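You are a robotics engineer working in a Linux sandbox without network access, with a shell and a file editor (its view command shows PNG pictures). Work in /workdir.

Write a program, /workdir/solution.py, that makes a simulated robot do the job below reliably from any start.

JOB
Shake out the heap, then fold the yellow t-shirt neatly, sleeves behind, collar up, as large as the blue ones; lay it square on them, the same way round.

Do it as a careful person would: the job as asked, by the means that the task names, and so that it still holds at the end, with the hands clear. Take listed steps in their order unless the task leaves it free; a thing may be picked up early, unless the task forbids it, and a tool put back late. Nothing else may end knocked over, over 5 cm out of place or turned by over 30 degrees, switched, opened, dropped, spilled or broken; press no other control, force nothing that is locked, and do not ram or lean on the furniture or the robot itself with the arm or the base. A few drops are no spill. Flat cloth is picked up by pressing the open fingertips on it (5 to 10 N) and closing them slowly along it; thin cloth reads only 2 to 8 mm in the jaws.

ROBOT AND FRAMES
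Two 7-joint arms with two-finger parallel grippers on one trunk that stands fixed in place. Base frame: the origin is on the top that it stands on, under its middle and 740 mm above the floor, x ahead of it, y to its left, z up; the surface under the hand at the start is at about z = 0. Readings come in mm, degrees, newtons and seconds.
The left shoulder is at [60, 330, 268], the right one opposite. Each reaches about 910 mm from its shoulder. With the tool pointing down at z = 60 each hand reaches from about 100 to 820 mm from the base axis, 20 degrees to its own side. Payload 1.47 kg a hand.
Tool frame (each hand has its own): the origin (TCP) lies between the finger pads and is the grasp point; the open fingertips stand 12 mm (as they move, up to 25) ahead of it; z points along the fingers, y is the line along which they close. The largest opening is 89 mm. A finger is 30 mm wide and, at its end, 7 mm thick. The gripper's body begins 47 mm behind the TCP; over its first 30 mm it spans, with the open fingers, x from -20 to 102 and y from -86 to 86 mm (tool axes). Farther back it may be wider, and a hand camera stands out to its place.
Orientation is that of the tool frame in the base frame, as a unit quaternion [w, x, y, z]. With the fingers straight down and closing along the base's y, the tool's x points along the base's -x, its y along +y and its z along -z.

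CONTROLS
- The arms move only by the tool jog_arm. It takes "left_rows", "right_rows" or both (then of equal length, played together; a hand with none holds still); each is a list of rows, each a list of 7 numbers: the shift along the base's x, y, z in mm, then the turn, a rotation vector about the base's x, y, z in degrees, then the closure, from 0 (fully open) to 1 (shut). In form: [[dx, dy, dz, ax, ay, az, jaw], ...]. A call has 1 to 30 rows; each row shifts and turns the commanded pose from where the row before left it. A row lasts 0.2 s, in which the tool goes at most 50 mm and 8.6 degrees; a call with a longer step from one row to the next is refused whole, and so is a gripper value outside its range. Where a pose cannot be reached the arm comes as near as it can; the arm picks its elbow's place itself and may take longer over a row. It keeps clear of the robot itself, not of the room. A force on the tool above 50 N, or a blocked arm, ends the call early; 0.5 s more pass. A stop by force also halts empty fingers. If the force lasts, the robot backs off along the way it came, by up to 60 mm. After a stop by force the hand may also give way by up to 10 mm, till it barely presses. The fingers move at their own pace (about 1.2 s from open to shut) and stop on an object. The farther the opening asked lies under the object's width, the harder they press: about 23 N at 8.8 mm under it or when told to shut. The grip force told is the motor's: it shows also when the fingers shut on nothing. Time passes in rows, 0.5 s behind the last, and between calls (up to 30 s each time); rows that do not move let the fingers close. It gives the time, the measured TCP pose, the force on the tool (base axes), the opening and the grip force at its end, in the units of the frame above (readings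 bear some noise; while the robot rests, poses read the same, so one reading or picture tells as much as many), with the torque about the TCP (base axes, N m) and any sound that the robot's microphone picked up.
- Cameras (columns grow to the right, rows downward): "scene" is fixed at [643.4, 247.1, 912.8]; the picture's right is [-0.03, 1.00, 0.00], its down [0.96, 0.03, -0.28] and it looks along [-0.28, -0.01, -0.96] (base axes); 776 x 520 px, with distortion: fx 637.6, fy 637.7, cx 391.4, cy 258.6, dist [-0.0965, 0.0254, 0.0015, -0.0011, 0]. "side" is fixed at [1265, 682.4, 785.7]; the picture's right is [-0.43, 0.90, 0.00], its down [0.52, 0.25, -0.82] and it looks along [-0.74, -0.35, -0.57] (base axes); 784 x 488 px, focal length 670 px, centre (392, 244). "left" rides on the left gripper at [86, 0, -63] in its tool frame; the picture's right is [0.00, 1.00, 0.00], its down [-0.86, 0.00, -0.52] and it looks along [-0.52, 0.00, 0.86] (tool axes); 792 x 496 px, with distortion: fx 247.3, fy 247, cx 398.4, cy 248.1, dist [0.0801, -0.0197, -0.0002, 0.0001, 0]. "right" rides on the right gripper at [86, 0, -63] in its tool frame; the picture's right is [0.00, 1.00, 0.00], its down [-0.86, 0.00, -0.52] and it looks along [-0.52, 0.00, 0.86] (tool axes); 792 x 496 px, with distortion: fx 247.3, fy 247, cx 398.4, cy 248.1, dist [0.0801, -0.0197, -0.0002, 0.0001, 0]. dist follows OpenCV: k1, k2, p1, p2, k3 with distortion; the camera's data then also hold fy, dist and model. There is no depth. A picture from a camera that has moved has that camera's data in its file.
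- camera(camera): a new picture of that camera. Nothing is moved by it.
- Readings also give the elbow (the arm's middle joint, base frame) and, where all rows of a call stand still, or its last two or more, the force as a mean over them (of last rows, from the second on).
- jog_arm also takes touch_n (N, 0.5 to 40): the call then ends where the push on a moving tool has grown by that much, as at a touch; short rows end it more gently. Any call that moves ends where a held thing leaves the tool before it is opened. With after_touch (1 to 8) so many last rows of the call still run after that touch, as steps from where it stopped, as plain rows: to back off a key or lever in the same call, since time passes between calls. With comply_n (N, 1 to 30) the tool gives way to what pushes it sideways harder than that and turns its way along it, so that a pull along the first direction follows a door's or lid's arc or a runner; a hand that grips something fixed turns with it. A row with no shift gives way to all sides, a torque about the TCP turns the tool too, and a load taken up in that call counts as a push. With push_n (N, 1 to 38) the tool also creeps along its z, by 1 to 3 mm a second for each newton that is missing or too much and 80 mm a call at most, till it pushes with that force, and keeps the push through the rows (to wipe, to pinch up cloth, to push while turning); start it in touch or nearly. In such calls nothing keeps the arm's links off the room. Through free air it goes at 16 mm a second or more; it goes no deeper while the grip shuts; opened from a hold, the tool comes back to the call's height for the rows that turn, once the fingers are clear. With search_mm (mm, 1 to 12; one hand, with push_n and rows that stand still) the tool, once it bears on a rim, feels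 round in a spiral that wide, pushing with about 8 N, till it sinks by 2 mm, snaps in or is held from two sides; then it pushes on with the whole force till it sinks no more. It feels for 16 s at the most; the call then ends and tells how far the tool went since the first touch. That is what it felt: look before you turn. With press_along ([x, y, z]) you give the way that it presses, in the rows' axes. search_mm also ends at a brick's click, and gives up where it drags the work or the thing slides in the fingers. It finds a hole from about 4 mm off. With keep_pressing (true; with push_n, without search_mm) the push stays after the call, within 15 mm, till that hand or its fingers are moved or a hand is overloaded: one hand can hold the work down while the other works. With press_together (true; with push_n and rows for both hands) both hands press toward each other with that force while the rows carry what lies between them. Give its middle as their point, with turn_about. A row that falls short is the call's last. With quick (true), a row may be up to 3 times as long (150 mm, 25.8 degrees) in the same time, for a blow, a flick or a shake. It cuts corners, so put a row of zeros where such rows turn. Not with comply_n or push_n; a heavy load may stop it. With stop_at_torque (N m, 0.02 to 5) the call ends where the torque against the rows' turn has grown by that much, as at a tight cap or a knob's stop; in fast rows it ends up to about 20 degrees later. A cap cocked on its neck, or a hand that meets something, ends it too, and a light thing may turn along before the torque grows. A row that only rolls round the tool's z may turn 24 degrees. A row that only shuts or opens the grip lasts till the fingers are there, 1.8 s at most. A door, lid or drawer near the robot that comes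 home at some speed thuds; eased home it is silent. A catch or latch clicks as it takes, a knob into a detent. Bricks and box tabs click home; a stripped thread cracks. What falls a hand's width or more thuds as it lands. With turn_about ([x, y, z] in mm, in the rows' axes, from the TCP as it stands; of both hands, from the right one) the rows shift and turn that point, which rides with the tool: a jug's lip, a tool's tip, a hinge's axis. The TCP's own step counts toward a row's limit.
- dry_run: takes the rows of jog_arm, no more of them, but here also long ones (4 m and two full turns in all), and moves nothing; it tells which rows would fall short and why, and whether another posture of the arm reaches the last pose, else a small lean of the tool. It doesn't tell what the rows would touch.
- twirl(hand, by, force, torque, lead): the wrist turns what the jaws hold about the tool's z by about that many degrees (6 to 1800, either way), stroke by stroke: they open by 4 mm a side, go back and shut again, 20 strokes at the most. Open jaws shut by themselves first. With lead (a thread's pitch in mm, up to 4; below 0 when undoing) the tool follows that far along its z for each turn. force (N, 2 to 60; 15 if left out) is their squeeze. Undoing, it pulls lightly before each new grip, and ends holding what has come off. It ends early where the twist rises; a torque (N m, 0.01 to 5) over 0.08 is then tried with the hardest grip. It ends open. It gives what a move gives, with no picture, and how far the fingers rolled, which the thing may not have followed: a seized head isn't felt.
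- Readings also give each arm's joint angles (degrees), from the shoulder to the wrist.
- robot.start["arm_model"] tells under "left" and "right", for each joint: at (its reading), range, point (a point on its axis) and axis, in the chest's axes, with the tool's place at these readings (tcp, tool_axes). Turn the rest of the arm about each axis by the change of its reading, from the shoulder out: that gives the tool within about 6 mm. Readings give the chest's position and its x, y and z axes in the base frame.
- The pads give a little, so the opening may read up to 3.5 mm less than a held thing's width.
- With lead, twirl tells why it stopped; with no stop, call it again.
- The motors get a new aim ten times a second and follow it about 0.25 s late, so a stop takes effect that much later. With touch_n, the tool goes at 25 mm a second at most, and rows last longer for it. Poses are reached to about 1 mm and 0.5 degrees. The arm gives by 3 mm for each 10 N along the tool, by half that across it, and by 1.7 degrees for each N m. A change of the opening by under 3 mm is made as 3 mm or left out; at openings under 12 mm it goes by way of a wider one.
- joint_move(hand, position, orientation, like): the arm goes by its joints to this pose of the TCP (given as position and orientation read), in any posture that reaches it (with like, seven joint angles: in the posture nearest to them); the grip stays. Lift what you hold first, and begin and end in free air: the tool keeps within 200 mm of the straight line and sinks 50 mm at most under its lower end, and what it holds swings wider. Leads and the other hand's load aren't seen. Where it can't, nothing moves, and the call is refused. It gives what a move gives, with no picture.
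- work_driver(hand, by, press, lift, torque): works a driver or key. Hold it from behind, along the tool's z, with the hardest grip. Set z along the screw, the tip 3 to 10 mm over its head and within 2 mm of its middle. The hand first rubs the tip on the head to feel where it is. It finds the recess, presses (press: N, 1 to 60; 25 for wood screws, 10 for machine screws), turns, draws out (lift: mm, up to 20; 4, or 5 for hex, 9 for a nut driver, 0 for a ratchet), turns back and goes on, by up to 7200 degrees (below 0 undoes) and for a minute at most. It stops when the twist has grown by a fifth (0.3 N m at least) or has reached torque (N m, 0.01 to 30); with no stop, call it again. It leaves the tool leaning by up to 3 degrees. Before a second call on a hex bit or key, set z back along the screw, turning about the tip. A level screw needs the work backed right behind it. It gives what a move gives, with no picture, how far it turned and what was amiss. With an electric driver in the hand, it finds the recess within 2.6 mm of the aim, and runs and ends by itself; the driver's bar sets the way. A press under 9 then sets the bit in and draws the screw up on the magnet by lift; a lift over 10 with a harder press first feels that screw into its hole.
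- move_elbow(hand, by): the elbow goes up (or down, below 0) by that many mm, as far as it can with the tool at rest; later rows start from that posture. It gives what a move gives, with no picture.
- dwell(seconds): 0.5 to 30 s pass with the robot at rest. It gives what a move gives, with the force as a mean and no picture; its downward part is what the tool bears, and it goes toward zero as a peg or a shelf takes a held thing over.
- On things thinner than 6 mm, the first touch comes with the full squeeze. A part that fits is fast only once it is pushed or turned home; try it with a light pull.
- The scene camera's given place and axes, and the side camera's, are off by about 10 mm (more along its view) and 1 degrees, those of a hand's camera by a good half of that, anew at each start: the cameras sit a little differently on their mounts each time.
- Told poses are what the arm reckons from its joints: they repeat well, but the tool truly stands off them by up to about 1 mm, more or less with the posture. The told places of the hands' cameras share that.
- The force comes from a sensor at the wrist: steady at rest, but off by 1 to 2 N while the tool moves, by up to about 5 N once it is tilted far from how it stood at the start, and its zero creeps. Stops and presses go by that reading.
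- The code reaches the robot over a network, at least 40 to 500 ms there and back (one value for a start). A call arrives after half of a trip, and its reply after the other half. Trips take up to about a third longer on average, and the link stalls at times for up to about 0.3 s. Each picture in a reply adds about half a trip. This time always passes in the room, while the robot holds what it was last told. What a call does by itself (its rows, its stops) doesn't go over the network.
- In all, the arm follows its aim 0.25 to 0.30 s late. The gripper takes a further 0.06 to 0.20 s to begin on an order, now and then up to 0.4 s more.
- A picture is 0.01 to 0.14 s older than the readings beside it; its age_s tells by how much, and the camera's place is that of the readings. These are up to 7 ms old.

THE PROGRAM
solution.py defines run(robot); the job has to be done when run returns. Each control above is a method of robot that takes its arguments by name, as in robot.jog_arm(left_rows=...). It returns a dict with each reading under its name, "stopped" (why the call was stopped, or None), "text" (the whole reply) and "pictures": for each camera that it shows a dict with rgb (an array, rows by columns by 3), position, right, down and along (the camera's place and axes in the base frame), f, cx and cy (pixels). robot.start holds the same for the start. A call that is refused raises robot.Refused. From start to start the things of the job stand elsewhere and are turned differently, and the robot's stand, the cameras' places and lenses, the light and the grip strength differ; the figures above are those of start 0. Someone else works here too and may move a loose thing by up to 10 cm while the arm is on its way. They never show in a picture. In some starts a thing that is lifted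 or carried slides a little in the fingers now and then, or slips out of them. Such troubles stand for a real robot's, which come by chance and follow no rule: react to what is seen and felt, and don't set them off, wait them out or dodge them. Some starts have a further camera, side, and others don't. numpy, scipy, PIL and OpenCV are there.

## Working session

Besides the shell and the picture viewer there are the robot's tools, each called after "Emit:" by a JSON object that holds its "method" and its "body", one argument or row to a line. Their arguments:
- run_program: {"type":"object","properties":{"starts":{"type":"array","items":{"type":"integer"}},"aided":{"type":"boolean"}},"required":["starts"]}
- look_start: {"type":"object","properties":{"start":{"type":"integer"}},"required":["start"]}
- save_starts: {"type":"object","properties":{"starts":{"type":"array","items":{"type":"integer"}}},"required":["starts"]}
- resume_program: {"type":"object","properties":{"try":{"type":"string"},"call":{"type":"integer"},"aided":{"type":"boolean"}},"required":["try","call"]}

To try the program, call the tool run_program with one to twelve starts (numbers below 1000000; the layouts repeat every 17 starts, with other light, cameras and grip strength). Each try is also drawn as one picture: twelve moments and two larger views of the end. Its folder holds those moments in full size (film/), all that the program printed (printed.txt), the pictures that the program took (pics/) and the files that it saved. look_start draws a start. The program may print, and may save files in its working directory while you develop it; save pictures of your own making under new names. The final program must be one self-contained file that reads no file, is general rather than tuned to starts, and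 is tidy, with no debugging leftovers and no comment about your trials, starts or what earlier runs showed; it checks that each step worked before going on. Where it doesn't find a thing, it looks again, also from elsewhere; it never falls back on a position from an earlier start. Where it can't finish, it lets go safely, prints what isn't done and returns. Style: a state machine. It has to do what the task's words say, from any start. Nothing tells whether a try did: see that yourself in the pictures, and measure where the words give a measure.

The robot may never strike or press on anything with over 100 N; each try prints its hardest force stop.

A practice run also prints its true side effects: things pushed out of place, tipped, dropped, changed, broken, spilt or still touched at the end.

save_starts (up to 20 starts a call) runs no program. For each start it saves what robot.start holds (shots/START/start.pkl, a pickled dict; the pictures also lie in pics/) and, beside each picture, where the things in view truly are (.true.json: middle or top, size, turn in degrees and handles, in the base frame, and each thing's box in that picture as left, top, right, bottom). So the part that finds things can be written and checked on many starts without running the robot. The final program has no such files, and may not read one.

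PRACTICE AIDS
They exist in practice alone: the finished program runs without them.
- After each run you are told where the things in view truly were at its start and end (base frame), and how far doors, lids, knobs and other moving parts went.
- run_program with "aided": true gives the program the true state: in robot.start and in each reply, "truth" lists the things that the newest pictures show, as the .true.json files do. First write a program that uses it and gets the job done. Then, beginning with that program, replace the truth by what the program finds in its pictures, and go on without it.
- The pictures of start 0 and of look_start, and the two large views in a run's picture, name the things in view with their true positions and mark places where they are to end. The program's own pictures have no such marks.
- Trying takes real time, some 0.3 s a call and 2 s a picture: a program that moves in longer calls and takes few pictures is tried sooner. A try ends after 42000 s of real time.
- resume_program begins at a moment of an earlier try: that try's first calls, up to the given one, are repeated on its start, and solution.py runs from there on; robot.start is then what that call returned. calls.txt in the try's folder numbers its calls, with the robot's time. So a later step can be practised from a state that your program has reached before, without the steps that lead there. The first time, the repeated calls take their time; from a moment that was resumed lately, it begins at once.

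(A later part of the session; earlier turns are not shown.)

```bash
cd /workdir; cat dev/jit.py dev/lib.py dev/aid.py dev/mock0.py dev/charts.py dev/mont.py; cat /tmp/t2.py
```

```text
"""A tiny Python -> x86-64 (AVX-512VL) compiler. Types: 'i' int, 'f' float/vec4 (floats are kept broadcast),
arrays 'V' (n,4 float32), 'F' (float32), 'I' (int32)."""
import ast,inspect,mmap,ctypes,struct,textwrap,numpy as np
RAX,RCX,RDX,RBX,RSP,RBP,RSI,RDI=range(8)
IT=[RAX,RCX,RDX,RSI]; IV=[RBX,RBP,8,9,10,11,12,13,14,15]; NT=9
class C:
    def __init__(s,fn):
        t=ast.parse(textwrap.dedent(inspect.getsource(fn))).body[0]; s.g=fn.__globals__
        s.b=bytearray(); s.lab={}; s.fix=[]; s.nl=0; s.loops=[]; s.size=0; s.consts={}; s.ty={}; s.loc={}
        s.args=[(a.arg,a.annotation.value) for a in t.args.args]
        for n,y in s.args: s.ty[n]=y
        s.argslot={n:s.slot() for n,_ in s.args}
        use={}
        def walk(n,w):
            if isinstance(n,ast.Name): use[n.id]=use.get(n.id,0)+w
            if isinstance(n,ast.Assign) and isinstance(n.targets[0],ast.Name): s.ty.setdefault(n.targets[0].id,s.typ(n.value))
            if isinstance(n,ast.For): s.ty[n.target.id]='i'
            for c in ast.iter_child_nodes(n): walk(c,w*(4 if isinstance(n,(ast.For,ast.While)) else .7 if isinstance(n,ast.If) else 1))
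        for n in t.body: walk(n,1)
        iv=list(IV); fv=list(range(NT,32))
        for n in sorted(s.ty,key=lambda n:-use.get(n,0)):
            pool=fv if s.ty[n]=='f' else iv
            s.loc[n]=pool.pop(0) if pool else s.argslot.get(n) or s.slot()
        for r in(RBX,RBP,12,13,14,15): s.b+=(b'\x41' if r>7 else b'')+bytes([0x50+r%8])
        for n,y in s.args:
            if isinstance(s.loc[n],int): s.vmov(s.loc[n],s.argslot[n]) if y=='f' else s.io(0x8b,s.loc[n],s.argslot[n])
        s.end=s.new(); s.block(t.body); s.at(s.end)
        for r in(15,14,13,12,RBP,RBX): s.b+=(b'\x41' if r>7 else b'')+bytes([0x58+r%8])
        s.b+=b'\xc3'
        for p,l in s.fix: s.b[p:p+4]=struct.pack('<i',s.lab[l]-p-4)
        s.m=mmap.mmap(-1,len(s.b),prot=7); s.m.write(s.b)
        s.f=ctypes.CFUNCTYPE(ctypes.c_int64,ctypes.c_void_p)(ctypes.addressof(ctypes.c_char.from_buffer(s.m)))
        s.fr=np.zeros(s.size//4+4,'f4'); s.fi=s.fr.view('i8'); s.p=s.fr.ctypes.data
        for v,m in s.consts.items(): s.fr[m[3]//4:m[3]//4+4]=np.frombuffer(v,'f4')
    def __call__(s,*a):
        assert len(a)==len(s.args)
        for k,((n,y),v) in enumerate(zip(s.args,a)):
            if y=='f': s.fr[4*k:4*k+4]=v if np.ndim(v)==0 else (list(v)+[0])[:4]
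            elif y=='i': s.fi[2*k]=v
            else:
                assert v.flags.c_contiguous and v.dtype==('i4' if y=='I' else 'f4') and (y!='V' or v.shape[-1]==4),n
                s.fi[2*k]=v.ctypes.data
        return s.f(s.p)
    def slot(s): s.size+=16; return (RDI,None,0,s.size-16)
    def const(s,v):
        k=np.broadcast_to(np.asarray(v,'f4'),4).tobytes()
        if k not in s.consts: s.consts[k]=s.slot()
        return s.consts[k]
    def new(s): s.nl+=1; return s.nl
    def at(s,l): s.lab[l]=len(s.b)
    def jmp(s,l,cc=None): s.b+=b'\xe9' if cc is None else bytes([15,0x80+cc]); s.fix.append((len(s.b),l)); s.b+=bytes(4)
    def modrm(s,reg,rm):
        if isinstance(rm,int): return bytes([0xc0|reg%8<<3|rm%8])
        b,i,sc,d=rm
        return bytes([0x84|reg%8<<3,sc<<6|(4 if i is None else i%8)<<3|b%8])+struct.pack('<i',d)
    def io(s,op,reg,rm,w=1):
        x,b=(0,rm>>3) if isinstance(rm,int) else((rm[1] or 0)>>3,rm[0]>>3)
        s.b+=bytes([0x40|w<<3|reg>>3<<2|x<<1|b])+(bytes([op]) if op<256 else bytes([15,op&255]))+s.modrm(reg,rm)
    def ev(s,op,reg,v,rm,mm=1,pp=0,imm=None,w=0):
        x,b=(rm>>4,rm>>3&1) if isinstance(rm,int) else((rm[1] or 0)>>3,rm[0]>>3)
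        s.b+=bytes([0x62,((reg>>3&1)<<7|x<<6|b<<5|(reg>>4)<<4)^0xf0|mm,w<<7|(~v&15)<<3|4|pp,(~v>>4&1)<<3,op])+s.modrm(reg,rm)+(b'' if imm is None else bytes([imm]))
    def vmov(s,d,r):
        if d==r: return
        s.ev(0x10,d,0,r) if isinstance(d,int) else s.ev(0x11,r,0,d)
    def value(s,n):
        if isinstance(n,ast.Constant): return n.value
        if isinstance(n,ast.Name) and n.id not in s.ty: return s.g[n.id]
        if isinstance(n,ast.UnaryOp) and isinstance(n.op,ast.USub) and isinstance(n.operand,ast.Constant): return -n.operand.value
    def typ(s,n):
        v=s.value(n)
        if v is not None: return 'i' if isinstance(v,int) else 'f'
        if isinstance(n,ast.Name): return s.ty[n.id]
        if isinstance(n,ast.BinOp): return 'f' if 'f' in(s.typ(n.left),s.typ(n.right)) else 'i'
        if isinstance(n,ast.UnaryOp): return s.typ(n.operand)
        if isinstance(n,ast.Subscript): return 'i' if s.ty[n.value.id]=='I' else 'f'
        return 'i' if n.func.id=='int' else 'f'
    def addr(s,n,k):
        y=s.ty[n.value.id]; i=n.slice; d=0; size=16 if y=='V' else 4
        if isinstance(i,ast.BinOp) and isinstance(i.op,ast.Add) and s.value(i.right) is not None: d=s.value(i.right)*size; i=i.left
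        r=s.ireg(i,k); sc=2
        if y=='V': s.io(0x8d,IT[k],(r,r,0,0)); r=IT[k]; sc=3
        b=s.loc[n.value.id]
        if not isinstance(b,int): s.io(0x8b,IT[k+1],b); b=IT[k+1]
        return (b,r,sc,d)
    def ireg(s,n,k):
        r=s.iex(n,k)
        if isinstance(r,int): return r
        s.io(0x8b,IT[k],r); return IT[k]
    def iex(s,n,k):
        assert s.typ(n)=='i',ast.unparse(n)
        v=s.value(n); T=IT[k]
        if v is not None: s.io(0xc7,0,T); s.b+=struct.pack('<i',v); return T
        if isinstance(n,ast.Name): return s.loc[n.id]
        if isinstance(n,ast.Subscript): s.io(0x63,T,s.addr(n,k)); return T
        if isinstance(n,ast.Call): s.ev(0x2c,T,0,s.fex(n.args[0],NT-3,k),pp=2,w=1); return T
        a=s.iex(n.left,k)
        if a!=T: s.io(0x8b,T,a)
        if isinstance(n.op,(ast.LShift,ast.RShift)): s.io(0xc1,4 if isinstance(n.op,ast.LShift) else 7,T); s.b+=bytes([s.value(n.right)]); return T
        s.io({ast.Add:3,ast.Sub:0x2b,ast.Mult:0x1af,ast.BitAnd:0x23,ast.BitOr:0xb,ast.BitXor:0x33}[type(n.op)],T,s.iex(n.right,k+1)); return T
    def freg(s,n,t,k):
        r=s.fex(n,t,k)
        if isinstance(r,int): return r
        s.vmov(t,r); return t
    def fex(s,n,t,k=0):
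        assert t<NT,'expression too deep'
        v=s.value(n)
        if v is not None: return s.const(v)
        if s.typ(n)=='i': s.ev(0x2a,t,0,s.ireg(n,k),pp=2,w=1); s.ev(0x18,t,0,t,mm=2,pp=1); return t
        if isinstance(n,ast.Name): return s.loc[n.id]
        if isinstance(n,ast.Subscript):
            m=s.addr(n,k); s.vmov(t,m) if s.ty[n.value.id]=='V' else s.ev(0x18,t,0,m,mm=2,pp=1); return t
        if isinstance(n,ast.UnaryOp): s.ev(0x57,t,s.freg(n.operand,t,k),s.const(-0.)); return t
        if isinstance(n,ast.BinOp):
            a=s.freg(n.left,t,k); s.ev({ast.Add:0x58,ast.Mult:0x59,ast.Sub:0x5c,ast.Div:0x5e}[type(n.op)],t,a,s.fex(n.right,t+1,k)); return t
        f=n.func.id; a=s.freg(n.args[0],t,k); perm=lambda d,r,i:s.ev(4,d,0,r,mm=3,pp=1,imm=i)
        if f=='float': return a
        if f=='sqrt': s.ev(0x51,t,0,a)
        elif f=='rsqrt': s.ev(0x4e,t,0,a,mm=2,pp=1)
        elif f=='abs': s.ev(0x55,t+1,a,a); s.vmov(t+1,s.const(-0.)); s.ev(0x55,t,t+1,a)
        elif f=='floor': s.ev(8,t,0,a,mm=3,pp=1,imm=9)
        elif f in'XYZW': perm(t,a,0x55*'XYZW'.index(f))
        elif f in('min','max'): s.ev(0x5d if f=='min' else 0x5f,t,a,s.fex(n.args[1],t+1,k))
        elif f=='dot':
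            s.ev(0x59,t,a,s.fex(n.args[1],t+1,k)); perm(t+1,t,0xb1); s.ev(0x58,t,t,t+1); perm(t+1,t,0x4e); s.ev(0x58,t,t,t+1)
        elif f=='cross':
            b=s.freg(n.args[1],t+1,k); assert t+3<NT
            perm(t+2,b,0xc9); s.ev(0x59,t+2,t+2,a); perm(t+3,a,0xc9); s.ev(0x59,t+3,t+3,b); s.ev(0x5c,t,t+2,t+3); perm(t,t,0xc9)
        else: raise NameError(f)
        return t
    def cond(s,n,no):
        if isinstance(n,ast.BoolOp):
            if isinstance(n.op,ast.And):
                for v in n.values: s.cond(v,no)
            else:
                yes=s.new()
                for v in n.values[:-1]: nx=s.new(); s.cond(v,nx); s.jmp(yes); s.at(nx)
                s.cond(n.values[-1],no); s.at(yes)
            return
        a,b,op=n.left,n.comparators[0],type(n.ops[0])
        if 'f' in(s.typ(a),s.typ(b)):
            if op in(ast.Lt,ast.LtE): a,b,op=b,a,{ast.Lt:ast.Gt,ast.LtE:ast.GtE}[op]
            r=s.freg(a,0,0); s.ev(0x2e,r,0,s.fex(b,1,0)); s.jmp(no,{ast.Gt:6,ast.GtE:2,ast.Eq:5,ast.NotEq:4}[op])
        else:
            r=s.ireg(a,0); s.io(0x3b,r,s.iex(b,1)); s.jmp(no,{ast.Gt:14,ast.GtE:12,ast.Lt:13,ast.LtE:15,ast.Eq:5,ast.NotEq:4}[op])
    def assign(s,t,v):
        if isinstance(t,ast.Name):
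            d=s.loc[t.id]
            if s.ty[t.id]=='f': s.vmov(d,s.freg(v,0,0))
            else: s.io(0x89,s.ireg(v,0),d)
        elif s.ty[t.value.id]=='I': r=s.ireg(v,0); s.io(0x89,r,s.addr(t,1),w=0)
        else: r=s.freg(v,0,0); s.ev(0x11,r,0,s.addr(t,0),pp=0 if s.ty[t.value.id]=='V' else 2)
    def block(s,body):
        for n in body:
            if isinstance(n,ast.Assign): s.assign(n.targets[0],n.value)
            elif isinstance(n,ast.AugAssign): s.assign(n.target,ast.BinOp(n.target,n.op,n.value))
            elif isinstance(n,ast.If):
                no,end=s.new(),s.new(); s.cond(n.test,no); s.block(n.body)
                if n.orelse: s.jmp(end)
                s.at(no); s.block(n.orelse); s.at(end)
            elif isinstance(n,(ast.For,ast.While)):
                top,nx,end=s.new(),s.new(),s.new()
                if isinstance(n,ast.For):
                    a=n.iter.args; a=[ast.Constant(0)]*(len(a)==1)+a; s.assign(n.target,a[0]); lim=s.slot(); s.io(0x89,s.ireg(a[1],0),lim)
                    s.at(top); s.io(0x3b,s.ireg(n.target,0),lim); s.jmp(end,13)
                else: s.at(top); s.cond(n.test,end)
                s.loops.append((nx,end)); s.block(n.body); s.loops.pop(); s.at(nx)
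                if isinstance(n,ast.For): s.assign(n.target,ast.BinOp(n.target,ast.Add(),a[2] if len(a)>2 else ast.Constant(1)))
                s.jmp(top); s.at(end)
            elif isinstance(n,ast.Continue): s.jmp(s.loops[-1][0])
            elif isinstance(n,ast.Break): s.jmp(s.loops[-1][1])
            elif isinstance(n,ast.Return): s.io(0x8b,RAX,s.ireg(n.value,0)); s.jmp(s.end)
            elif not isinstance(n,(ast.Expr,ast.Pass)): raise SyntaxError(ast.unparse(n))
jit=C
if __name__=='__main__':
    EZ=(0,0,1,0)
    @jit
    def f(a:'V',b:'V',o:'V',q:'F',ix:'I',n:'i',k:'f'):
        c=0
        for i in range(n):
            j=ix[i]
            o[i]=cross(a[j],b[i])*k+dot(a[i],b[i])*EZ-abs(a[i])+floor(b[i])
            q[i]=sqrt(max(Y(a[i]),0.))+float(i*2+1)
            if X(a[i])<0. and j>2 or j==1:
                c+=1
            ix[i]=int(q[i]*10.)
        return c
    a,b=np.random.randn(2,9,4).astype('f4'); a[:,3]=b[:,3]=0; o=a*0; q=np.zeros(9,'f4'); ix=np.random.permutation(9).astype('i4'); j=ix.copy()
    print(f(a,b,o,q,ix,9,2.),(((a[:,0]<0)&(j>2))|(j==1)).sum())
    print(np.abs(o[:,:3]-(np.cross(a[j,:3],b[:,:3])*2+(a*b).sum(1)[:,None]*[0,0,1]-abs(a[:,:3])+np.floor(b[:,:3]))).max(),q-np.sqrt(np.maximum(a[:,1],0)),ix)
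import glob,pickle,json,sys
exec(compile(''.join(open(f).read() for f in sorted(glob.glob('/workdir/src/[a-z]_*.py'))),'/tmp/all_src.py','exec'))
open('/tmp/all_src.py','w').write(''.join(open(f).read() for f in sorted(glob.glob('/workdir/src/[a-z]_*.py'))))
np.set_printoptions(precision=1,suppress=True,linewidth=160)
ROOMS={**{i:(45,1032,430) for i in(0,1,8,11)},**{i:(-45,530,545) for i in(3,4,5,12,13,16)},**{i:(-45,622,545) for i in(2,6,7,10)},9:(-45,718,555),14:(135,290,425),15:(45,430,418)}
def start(i): return pickle.load(open(f'/workdir/shots/{i}/start.pkl','rb'))
def arms_of(s): return {h:Arm(s['arm_model'][h],np.array(s['chest position']),h=='left') for h in HANDS}
def loadview(f):
    p=json.load(open(f.replace('.png','.json'))); p['rgb']=cv2.imread(f)[...,::-1].copy(); return View(p)
def recs(f):
    with open(f,'rb') as fh:
        while True:
            try: yield pickle.load(fh)
            except EOFError: return
"""logging wrapper round the robot"""
import sys; sys.path.insert(0,'/workdir/dev')
from lib import *
class Logged:
    def __init__(s,robot):
        s.r=robot; s.start=robot.start; s.Refused=robot.Refused; s.t0=s.tl=time.time(); s.n=0; s.f=open('log.pkl','wb'); s.yellow=None; s.t=0; s.note(robot.start)
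        print('clock',time.strftime('%H:%M:%S'))
    def note(s,r):
        for t in r.get('truth') or []:
            if 'yellow' in t['name']: s.yellow=t
    def __getattr__(s,name):
        def f(**k):
            t=time.time(); think=t-s.tl
            try: r=getattr(s.r,name)(**k)
            except s.Refused as e: print('REFUSED',name,e,flush=True); s.tl=time.time(); raise
            s.n+=1; s.note(r); s.tl=time.time()
            pickle.dump((name,k,{a:b for a,b in r.items() if a!='pictures'}),s.f); s.f.flush()
            dt=(r.get('time') or s.t)-s.t; s.t+=dt; rows=k.get('left_rows') or k.get('right_rows') or []
            print(s.n,name,k.get('camera') or k.get('hand') or len(rows),'push'*('push_n' in k),'| think %.1f real %.0f/%.0f t %.1f(+%.1f)'%(think,s.tl-t,s.tl-s.t0,s.t,dt),r['stopped'] or '',
              *([f"{h[0]}{np.round(r[h+'_position']).astype(int).tolist()} w{r[h+'_width']:.1f} f{norm(np.array(r[h+'_force'])):.0f}" for h in HANDS] if 'left_position' in r else []),
              *(['dq %.0f'%np.abs(np.array(k['like'])-r[k['hand']+'_joint angles']).max()] if name=='joint_move' else []),flush=True)
            return r
        return f
def true_pile(truth):
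    if not any('blue' in t['name'] for t in truth): return Pile([-300,200,0],heading(45),(330,330),41)
    t=max([t for t in truth if 'blue' in t['name']],key=lambda t:t['centre'][2])
    return Pile(t['centre'],heading(t['yaw']+90),t['size'][:2],41)
def chart_picture(chart,outline=None,marks=()):
    im=np.ascontiguousarray(chart.merged(lambda rgb:rgb,0)[...,::-1]); im=np.clip(im*(110/max(np.median(im[chart.source>=0]),1)),0,255).astype('u1')
    if outline is not None: im[tuple(np.round(chart.index(outline.rim)).astype(int).T[::-1])]=(0,0,255)
    im=np.ascontiguousarray(im.transpose(1,0,2)[::-1,::-1]); n=len(im)-1
    for name,p in marks:
        i=chart.index(p); c=(int(n-i[1]),int(n-i[0])); cv2.circle(im,c,3,(255,0,0),-1); cv2.putText(im,name,(c[0]+4,c[1]-4),0,.45,(255,255,255),1)
    return im
"""kinematics-only stand-in for the robot: catches exceptions"""
import sys; sys.path.insert(0,'/workdir/dev')
from lib import *
class Refused(Exception): pass
class Kin:
    Refused=Refused
    def __init__(s,i):
        s.start=start(i); s.arms=arms_of(s.start); s.q={h:np.radians(s.start[h+'_joint angles']) for h in HANDS}; s.w={h:88.8 for h in HANDS}; s.t=0
        a,e,w=ROOMS[i%17]; s.room=Room(a,e,w); s.pl=Planner(s.arms,s.room); s.minc=999; s.i=i
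        th={}
        for f in glob.glob(f'/workdir/shots/{i}/pics/*.true.json'):
            for t in json.load(open(f))['things']: th[(t['name'],t['centre'][2])]=t
        s.truth=s.start['truth']=sorted(th.values(),key=lambda t:(t['name'][0]!='y',-t['centre'][2]))
    def reply(s,stopped=None):
        r=dict(stopped=stopped,text='',time=round(s.t,1),truth=s.truth)
        for h in HANDS:
            p,R=s.arms[h].pose(s.q[h][None]); x,y,z,w=Rotation.from_matrix(R[0]).as_quat()
            r.update({h+'_position':p[0].tolist(),h+'_orientation':[w,x,y,z],h+'_joint angles':np.degrees(s.q[h]).tolist(),h+'_width':max(s.w[h],4),h+'_force':[0,0,0],h+'_gripper_force':0})
        return r
    def check(s,what):
        c=min(s.pl.clearance(h,s.q[h][None],s.arms[other(h)].spheres(s.q[other(h)][None])[0])[0] for h in HANDS)
        if c<10 and c<s.minc-3: print('   MOCK clearance',round(c),what)
        s.minc=c if c<10 else 999
    def jog_arm(s,left_rows=None,right_rows=None,quick=False,**k):
        rows={h:np.array(r) for h,r in(('left',left_rows),('right',right_rows)) if r is not None}
        cmd={h:[a[0] for a in s.arms[h].pose(s.q[h][None])] for h in rows}; n=len(next(iter(rows.values())))
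        assert n<=30 and not(quick and 'push_n' in k)
        for j in range(n):
            for h,r in rows.items():
                assert norm(r[j,:3])<=50*(1+2*quick) and norm(r[j,3:6])<=8.6*(1+2*quick) and 0<=r[j,6]<=1,r[j]
                cmd[h]=[cmd[h][0]+r[j,:3],spin(np.radians(r[j,3:6]))@cmd[h][1]]
                q,m=s.arms[h].follow(s.q[h][None],*cmd[h],4); s.q[h]=q[0]; s.w[h]=89*(1-r[j,6])
                if m[0]>10: print('   MOCK miss',h,m)
            s.check('jog')
        s.t+=n*.2+.5; return s.reply()
    def joint_move(s,hand,position,orientation,like):
        a=s.q[hand]; b=np.radians(like)
        for t in np.linspace(0,1,12): s.q[hand]=a+t*(b-a); s.check('jm')
        s.t+=1.5+np.abs(b-a).max()*1.5; return s.reply()
    def dwell(s,seconds): s.t+=seconds; return s.reply()
    def camera(s,camera):
        p=dict(s.start['pictures'][camera])
        if camera in HANDS:
            P,R=[a[0] for a in s.arms[camera].pose(s.q[camera][None])]; ax=CAMERA_AXES@R.T
            p.update(position=P+R@CAMERA_PLACE,right=ax[0],down=ax[1],along=ax[2])
        v=View(p); im=np.zeros_like(p['rgb']); im[:]=(130,120,100)
        cv2.fillPoly(im,[v.project(np.array(s.truth[0]['corners'])*[1,1,0]).astype('i4')],(150,120,40)); p['rgb']=im
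        return dict(stopped=None,text='',pictures={camera:p},truth=s.truth)
"""rebuild the surveys of a run from its log and pictures"""
import sys,os; sys.path.insert(0,'/workdir/dev')
from lib import *
def surveys(run):
    i=int(run.split('start')[1]); s=start(i%17); arms=arms_of(s); out=[]; cur=[]; now=None; y=None
    files=sorted(f for f in glob.glob(run+'/pics/*.png') if not os.path.basename(f).startswith('000')); k=0
    for n,a,r in recs(run+'/log.pkl'):
        for t in r.get('truth') or []:
            if 'yellow' in t['name']: y=t
        if n!='camera':
            if len(cur)>=2: out.append((cur,ycur))
            cur=[]; now=r; continue
        f=files[k]; k+=1; assert a['camera'] in f
        if a['camera']=='side': continue
        v=loadview(f); v.file=f; sp={h:arms[h].spheres(np.radians(now[h+'_joint angles'])[None])[0] for h in HANDS}
        def pose(h):
            w,x,yy,z=now[h+'_orientation']; return np.array(now[h+'_position']),Rotation.from_quat([x,yy,z,w]).as_matrix()
        v.blinds=np.concatenate([POLE_SPHERES]+[own_blinds(sp[h],*pose(h)) if h==a['camera'] else with_radii(sp[h],RADII+14) for h in HANDS])
        cur.append(v); ycur=y
    if len(cur)>=2: out.append((cur,ycur))
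    return out
import sys,cv2,numpy as np
def mont(files,cols,out,w=640):
    ims=[]
    for f in files:
        im=cv2.imread(f) if isinstance(f,str) else f
        h=int(w*0.66); s=min(w/im.shape[1],h/im.shape[0]); r=cv2.resize(im,None,fx=s,fy=s,interpolation=cv2.INTER_AREA if s<1 else cv2.INTER_CUBIC)
        c=np.zeros((h,w,3),'u1'); c[:r.shape[0],:r.shape[1]]=r[:h,:w]
        if isinstance(f,str): cv2.putText(c,f.replace('runs/','').replace('pics/','').replace('.png',''),(4,16),0,.55,(0,0,255),2)
        ims.append(c)
    while len(ims)%cols: ims.append(ims[0]*0)
    cv2.imwrite(out,np.vstack([np.hstack(ims[i:i+cols]) for i in range(0,len(ims),cols)]),[cv2.IMWRITE_JPEG_QUALITY,90])
if __name__=='__main__': mont(sys.argv[3:],int(sys.argv[1]),'/tmp/m.jpg',int(sys.argv[2]))
import sys; sys.path.insert(0,'/workdir/dev'); sys.path.insert(0,'/workdir')
from mock0 import *
import solution
solution.run(Kin(int(sys.argv[1])))
```

```bash
cd /workdir; ls runs/005_start2 runs/005_start2/pics | head -80; cat runs/005_start2/calls.txt | cut -c1-200 | head -90
```

```text
runs/005_start2:
calls.txt
chart1.jpg
chart2.jpg
chart3.jpg
chart4.jpg
chart5.jpg
film
film.png
log.pkl
pics
printed.txt
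solution.py

runs/005_start2/pics:
000_left.json
000_left.png
000_right.json
000_right.png
000_scene.json
000_scene.png
000_side.json
000_side.png
004_left.json
004_left.png
005_right.json
005_right.png
006_scene.json
006_scene.png
015_side.json
015_side.png
026_left.json
026_left.png
027_right.json
027_right.png
028_scene.json
028_scene.png
036_side.json
036_side.png
050_right.json
050_right.png
051_left.json
051_left.png
052_scene.json
052_scene.png
064_side.json
064_side.png
075_right.json
075_right.png
076_left.json
076_left.png
077_scene.json
077_scene.png
089_side.json
089_side.png
099_right.json
099_right.png
100_left.json
100_left.png
101_scene.json
101_scene.png
1 8.5 s joint_move
2 9.8 s joint_move
3 9.9 s camera
4 10.1 s camera
5 10.3 s camera
6 12.6 s joint_move
7 14.3 s joint_move
8 16.9 s joint_move
9 18.8 s jog_arm
10 27.2 s jog_arm
11 31.5 s jog_arm
12 31.6 s camera
13 34.5 s jog_arm
14 38.9 s jog_arm
15 40.5 s dwell
16 42.2 s dwell
17 45.1 s joint_move
18 48.0 s joint_move
19 49.5 s joint_move
20 49.6 s camera
21 49.8 s camera
22 50.0 s camera
23 52.8 s joint_move
24 57.5 s joint_move
25 59.4 s jog_arm
26 63.7 s jog_arm
27 68.5 s jog_arm
28 68.7 s camera
29 72.4 s jog_arm
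30 76.0 s jog_arm
31 77.6 s dwell
32 79.2 s dwell
33 81.8 s joint_move
34 83.1 s joint_move
35 84.5 s joint_move
36 87.0 s joint_move
37 90.3 s joint_move
38 90.4 s camera
39 90.5 s camera
40 90.7 s camera
41 95.2 s joint_move
42 99.3 s joint_move
43 101.7 s joint_move
44 103.5 s jog_arm
45 112.4 s jog_arm
46 115.2 s jog_arm
47 116.6 s jog_arm
48 119.4 s jog_arm
49 119.6 s camera
50 122.9 s jog_arm
51 128.7 s jog_arm
52 130.3 s dwell
53 131.9 s dwell
54 134.0 s joint_move
55 135.6 s joint_move
56 138.2 s joint_move
57 140.0 s joint_move
58 140.1 s camera
59 140.3 s camera
60 140.5 s camera
61 145.0 s joint_move
62 146.6 s joint_move
63 148.1 s joint_move
64 150.0 s jog_arm
65 158.7 s jog_arm
66 162.9 s jog_arm
67 164.3 s jog_arm
68 167.2 s jog_arm
69 167.3 s camera
70 170.7 s jog_arm
71 176.1 s jog_arm
72 177.7 s dwell
73 179.3 s dwell
74 181.3 s joint_move
75 183.6 s joint_move
76 186.7 s joint_move
77 186.8 s camera
78 187.0 s camera
79 187.1 s camera
```

View /workdir/start0/pics/000_scene.png

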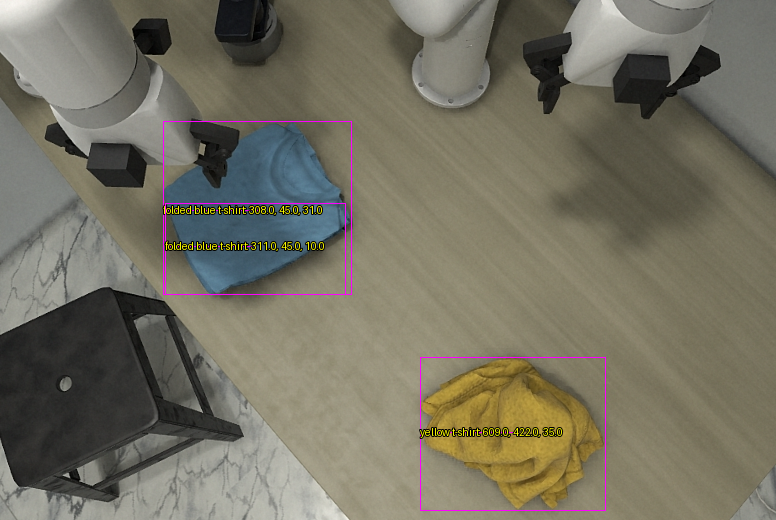

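```bash
cd /workdir; python dev/mont.py 5 400 runs/005_start2/chart[1-5].jpg runs/005_start3/chart[1-5].jpg runs/005_start5/chart[1-5].jpg runs/005_start9/chart[1-5].jpg; cat runs/005_start2/printed.txt | cut -c1-220 | tail -75
```

```text
42 joint_move left  | think 0.0 real 13/1488 t 99.3(+4.1)  l[76, -39, 219] w88.4 f0 r[337, -294, 133] w88.8 f0 dq 2
43 joint_move left  | think 0.0 real 8/1496 t 101.7(+2.4)  l[264, -180, 132] w88.4 f1 r[337, -294, 133] w88.8 f0 dq 1
44 jog_arm 6  | think 0.0 real 19/1515 t 103.5(+1.8)  l[265, -182, 36] w42.2 f5 r[336, -295, 32] w41.6 f0
45 jog_arm 9 push | think 0.0 real 373/1888 t 112.4(+8.9)  l[266, -183, 35] w7.6 f7 r[338, -293, 28] w3.6 f8
46 jog_arm 10  | think 0.0 real 94/1982 t 115.2(+2.8)  l[61, -217, 523] w3.6 f34 r[215, -390, 527] w3.3 f33
47 jog_arm 14  | think 0.0 real 43/2025 t 116.6(+1.4) stopped in row 4 (left hand): the force on the tool changed by as much as was asked; the commanded pose now lies on the row's line, as far along as the tool got l[65,
time: 116.6
left_position: [65.4, -213.7, 523.3]
left_orientation: [0.547, 0.713, -0.336, 0.28]
left_force: [10.1, -10.0, -0.3]
left_ft_torque: [0.0, -0.1, 0.22]
left_width: 3.3
left_gripper_force: 27.3
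left_joint angles: [82.7, -22.2, 7.9, 132.7, 10.8, -6.5, 30.3]
left_elbow: [45.1, 390.9, 559.0]
right_position: [218.5, -391.6, 526.8]
right_orientation: [-0.056, 0.948, -0.313, 0.026]
right_force:
SPAN 234.73446700474133
48 jog_arm 11  | think 0.0 real 85/2110 t 119.4(+2.8)  l[67, -217, 524] w3.3 f10 r[215, -388, 526] w2.6 f9
HANG {'H1': [217.0, -399.0, 500.0], 'H2': [65.0, -298.0, 375.0], 'S1': [23.0, -185.0, 140.0], 'S2': [194.0, -276.0, 177.0], 'N': [110.0, -186.0, 142.0]} 0.15
49 camera side  | think 0.0 real 7/2118 t 119.4(+0.0) 
50 jog_arm 13  | think 0.0 real 133/2251 t 122.9(+3.5)  l[436, 144, 33] w2.6 f10 r[578, -15, 31] w2.6 f9
51 jog_arm 10  | think 0.0 real 160/2411 t 128.7(+5.8)  l[451, 174, 137] w88.8 f0 r[605, -9, 147] w88.8 f0
52 dwell 0  | think 0.0 real 6/2417 t 130.3(+1.6)  l[451, 174, 137] w88.8 f0 r[605, -9, 147] w88.8 f1
53 dwell 0  | think 0.0 real 4/2421 t 131.9(+1.6)  l[451, 174, 137] w88.8 f0 r[605, -9, 147] w88.8 f1
54 joint_move left  | think 0.3 real 10/2432 t 134.0(+2.1)  l[309, 195, 209] w88.8 f0 r[605, -9, 147] w88.8 f0 dq 0
55 joint_move left  | think 0.0 real 6/2437 t 135.6(+1.6)  l[293, 123, 406] w88.8 f0 r[605, -9, 147] w88.8 f0 dq 0
56 joint_move right  | think 0.0 real 8/2446 t 138.2(+2.6)  l[293, 123, 406] w88.8 f0 r[662, -257, 403] w88.8 f1 dq 3
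57 joint_move right  | think 0.0 real 7/2452 t 140.0(+1.8)  l[293, 123, 406] w88.8 f0 r[308, -113, 516] w88.8 f0 dq 0
58 camera right  | think 0.0 real 2/2454 t 140.0(+0.0) 
59 camera left  | think 0.0 real 2/2456 t 140.0(+0.0) 
60 camera scene  | think 0.0 real 1/2458 t 140.0(+0.0) 
SEE 4 area 88656 open 0.49 top 50.0 {'H1': ([581.0, 34.0, 2.0], -10), 'H2': ([387.0, 47.0, 9.0], 87), 'S1': ([109.0, 8.0, 7.0], 8), 'S2': ([339.0, -119.0, 1.0], 21), 'N': ([204.0, -89.0, 14.0], 31)}
   dists {'H1H2': 195, 'H1S1': 473, 'H1S2': 286, 'H1N': 397, 'H2S1': 281, 'H2S2': 173, 'H2N': 228, 'S1S2': 263, 'S1N': 136, 'S2N': 139}
{'H1H2': 101.98116548174943, 'S1S2': 11.333093887848143, 'H1S2': 36.33309388784814, 'H2S1': 101.98116548174943, 'H1S1': 25, 'H2S2': 113.31425936959758}
PAIR S1 S2
  option 0 13.0 ['right', 'left'] True
   right [[142.0, 15.0, 133.0], [142.0, 15.0, 33.0], [124.0, -39.0, 144.0], [134.0, -313.0, 384.0], [372.0, -474.0, 480.0], [472.0, -374.0, 346.0], [588.0, -258.0, 190.0], [704.0, -141.0, 34.0], [722.0, -124.0, 130.0]] s
   left [[326.0, -101.0, 133.0], [326.0, -101.0, 33.0], [336.0, -98.0, 144.0], [288.0, -49.0, 384.0], [11.0, -113.0, 480.0], [111.0, -13.0, 346.0], [227.0, 103.0, 190.0], [344.0, 219.0, 34.0], [361.0, 237.0, 130.0]] stra
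61 joint_move right  | think 1.3 real 13/2472 t 145.0(+5.0)  l[293, 123, 406] w88.8 f0 r[143, 14, 133] w88.8 f0 dq 2
62 joint_move left  | think 0.0 real 5/2477 t 146.6(+1.6)  l[230, 166, 168] w88.8 f1 r[143, 14, 133] w88.8 f0 dq 2
63 joint_move left  | think 0.0 real 6/2483 t 148.1(+1.5)  l[326, -102, 133] w88.8 f0 r[143, 14, 133] w88.8 f0 dq 0
64 jog_arm 6  | think 0.0 real 19/2501 t 150.0(+1.9)  l[326, -101, 32] w42.2 f0 r[142, 15, 33] w41.6 f0
65 jog_arm 9 push | think 0.0 real 263/2764 t 158.7(+8.7)  l[328, -104, 29] w6.3 f8 r[143, 16, 29] w4.0 f8
66 jog_arm 18  | think 0.0 real 117/2881 t 162.9(+4.2)  l[39, -137, 475] w3.3 f10 r[345, -449, 477] w3.6 f10
67 jog_arm 13  | think 0.0 real 43/2925 t 164.3(+1.4) stopped in row 4 (left hand): the force on the tool changed by as much as was asked; the commanded pose now lies on the row's line, as far along as the tool got l[40,
time: 164.3
left_position: [39.6, -132.8, 475.2]
left_orientation: [0.657, 0.66, -0.364, 0.02]
left_force: [7.8, -7.2, -0.7]
left_ft_torque: [0.05, -0.08, 0.24]
left_width: 3.3
left_gripper_force: 28.0
left_joint angles: [44.4, -43.6, 24.9, 142.5, 105.0, 56.7, -38.8]
left_elbow: [-74.9, 430.9, 512.9]
right_position: [347.7, -451.5, 478.3]
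right_orientation: [0.319, 0.166, 0.932, 0.047]
right_force
SPAN 443.28874337163126
68 jog_arm 11  | think 0.0 real 89/3014 t 167.2(+2.9)  l[42, -137, 475] w3.3 f8 r[344, -448, 477] w3.6 f8
HANG {'H1': [-7.0, -232.0, 148.0], 'H2': [216.0, -430.0, 146.0], 'S1': [377.0, -447.0, 461.0], 'S2': [60.0, -173.0, 417.0], 'N': [188.0, -260.0, 390.0]} 0.22
69 camera side  | think 0.0 real 5/3019 t 167.2(+0.0) 
70 jog_arm 13  | think 0.0 real 98/3116 t 170.7(+3.5)  l[377, 192, 34] w2.6 f10 r[675, -112, 33] w3.6 f6
71 jog_arm 10  | think 0.0 real 124/3240 t 176.1(+5.4)  l[390, 218, 139] w88.8 f0 r[696, -101, 148] w88.8 f1
72 dwell 0  | think 0.0 real 4/3245 t 177.7(+1.6)  l[390, 218, 139] w88.8 f0 r[696, -101, 148] w88.8 f1
73 dwell 0  | think 0.0 real 3/3248 t 179.3(+1.6)  l[390, 218, 139] w88.8 f0 r[696, -101, 148] w88.8 f1
74 joint_move left  | think 0.4 real 4/3252 t 181.3(+2.0)  l[351, 68, 353] w88.8 f0 r[696, -101, 148] w88.8 f1 dq 0
75 joint_move right  | think 0.0 real 5/3258 t 183.6(+2.3)  l[351, 69, 352] w88.8 f1 r[405, -42, 495] w88.8 f1 dq 31
76 joint_move right  | think 0.0 real 7/3265 t 186.7(+3.1)  l[351, 69, 352] w88.8 f0 r[199, -74, 500] w88.8 f1 dq 6
77 camera right  | think 0.0 real 2/3267 t 186.7(+0.0) 
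78 camera left  | think 0.0 real 1/3268 t 186.7(+0.0) 
79 camera scene  | think 0.0 real 1/3270 t 186.7(+0.0) 
SEE 5 area 120992 open 0.64 top 49.0 {'H1': ([163.0, 8.0, 2.0], -4), 'H2': ([395.0, -238.0, 5.0], -6), 'S1': ([677.0, -110.0, 7.0], 0), 'S2': ([419.0, 191.0, 1.0], 41), 'N': ([513.0, 80.0, 2.0], 24)}
   dists {'H1H2': 338, 'H1S1': 527, 'H1S2': 315, 'H1N': 357, 'H2S1': 310, 'H2S2': 430, 'H2N': 339, 'S1S2': 396, 'S1N': 251, 'S2N': 145}
```

View /tmp/m.jpg

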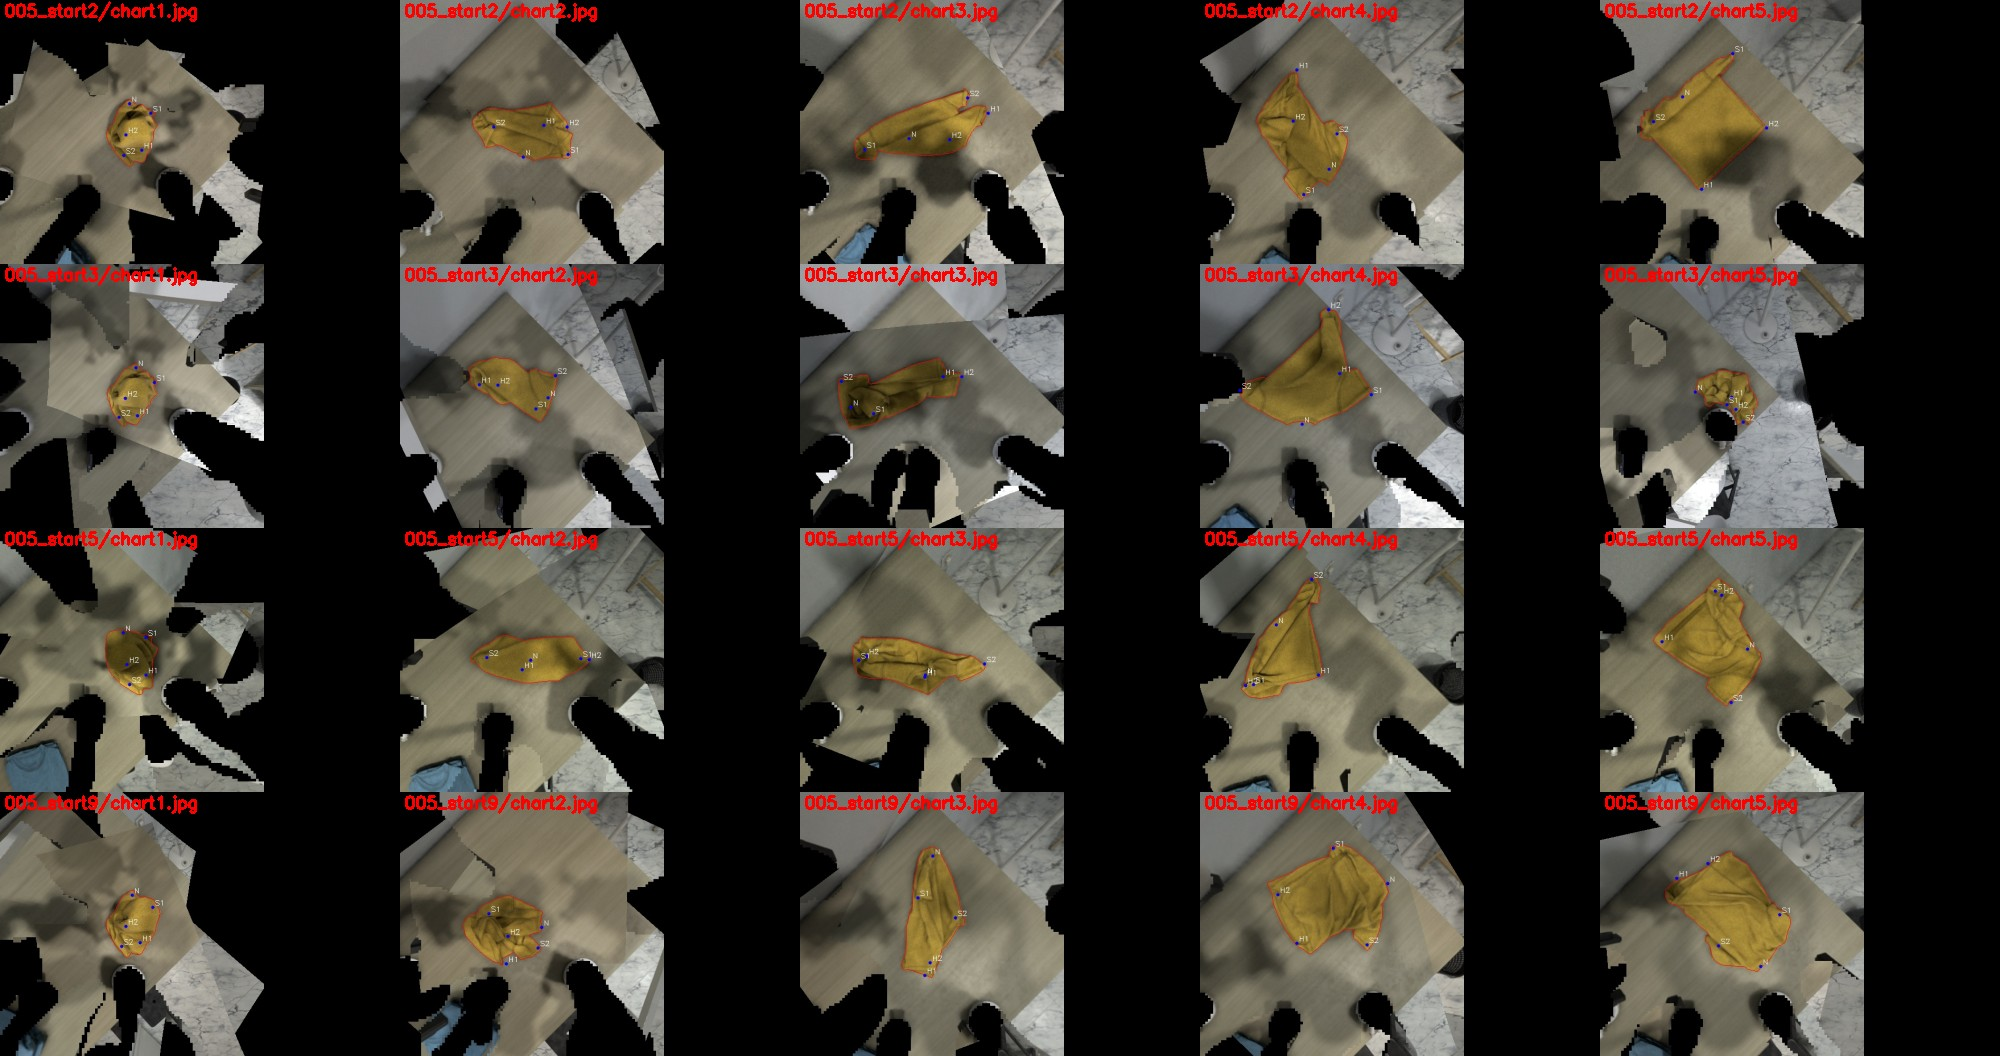

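View /workdir/runs/005_start2/pics/099_right.png

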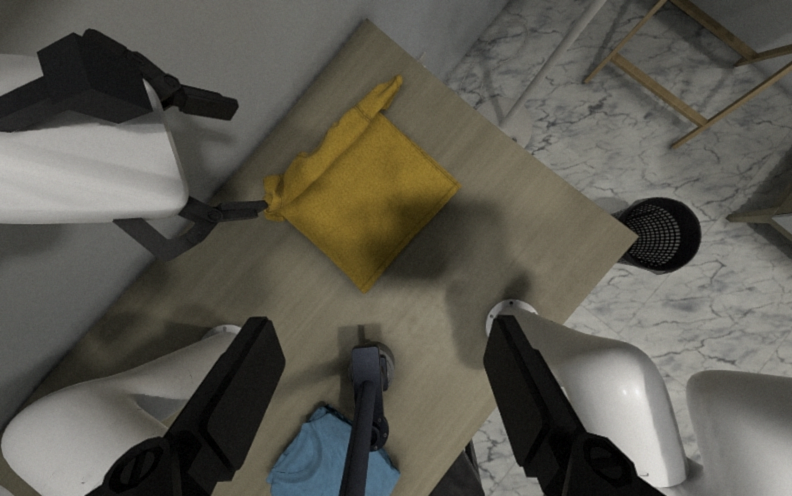

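```bash
cd /workdir; cat > /tmp/c1.py <<'E'
import sys; sys.path.insert(0,'/workdir/dev')
from charts import *
from aid import chart_picture
from mont import mont
ims=[]
for run,ks in(('005_start9',(1,3,4)),('005_start5',(2,3,4)),('005_start3',(2,3)),('005_start2',(3,4)),('005_start1',(1,2))):
    S=surveys('runs/'+run); i=int(run.split('start')[1]); room=Room(*ROOMS[i%17])
    for k in ks:
        if k>=len(S): continue
        views,y=S[k]; c=Chart(np.array(y['centre']),320,views,room,step=1.25)
        ims.append(chart_picture(c))
while len(ims)%4: ims.append(ims[0]*0)
cv2.imwrite('/tmp/m.jpg',np.vstack([np.hstack(ims[i:i+4]) for i in range(0,len(ims),4)]))
E
python /tmp/c1.py; python - <<'E'
import cv2,glob,numpy as np
fs=sorted(f for f in glob.glob('/workdir/runs/005_start[2539]/pics/*side.png') if '000' not in f)
ims=[cv2.resize(cv2.imread(f),(490,305)) for f in fs][:16]
while len(ims)%4: ims.append(ims[0]*0)
cv2.imwrite('/tmp/m2.jpg',np.vstack([np.hstack(ims[i:i+4]) for i in range(0,len(ims),4)]))
print(fs)
E
```

```text
['/workdir/runs/005_start2/pics/015_side.png', '/workdir/runs/005_start2/pics/036_side.png', '/workdir/runs/005_start2/pics/064_side.png', '/workdir/runs/005_start2/pics/089_side.png', '/workdir/runs/005_start3/pics/015_side.png', '/workdir/runs/005_start3/pics/036_side.png', '/workdir/runs/005_start3/pics/062_side.png', '/workdir/runs/005_start5/pics/017_side.png', '/workdir/runs/005_start5/pics/036_side.png', '/workdir/runs/005_start5/pics/060_side.png', '/workdir/runs/005_start5/pics/086_side.png', '/workdir/runs/005_start9/pics/014_side.png', '/workdir/runs/005_start9/pics/035_side.png', '/workdir/runs/005_start9/pics/058_side.png', '/workdir/runs/005_start9/pics/082_side.png']
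```

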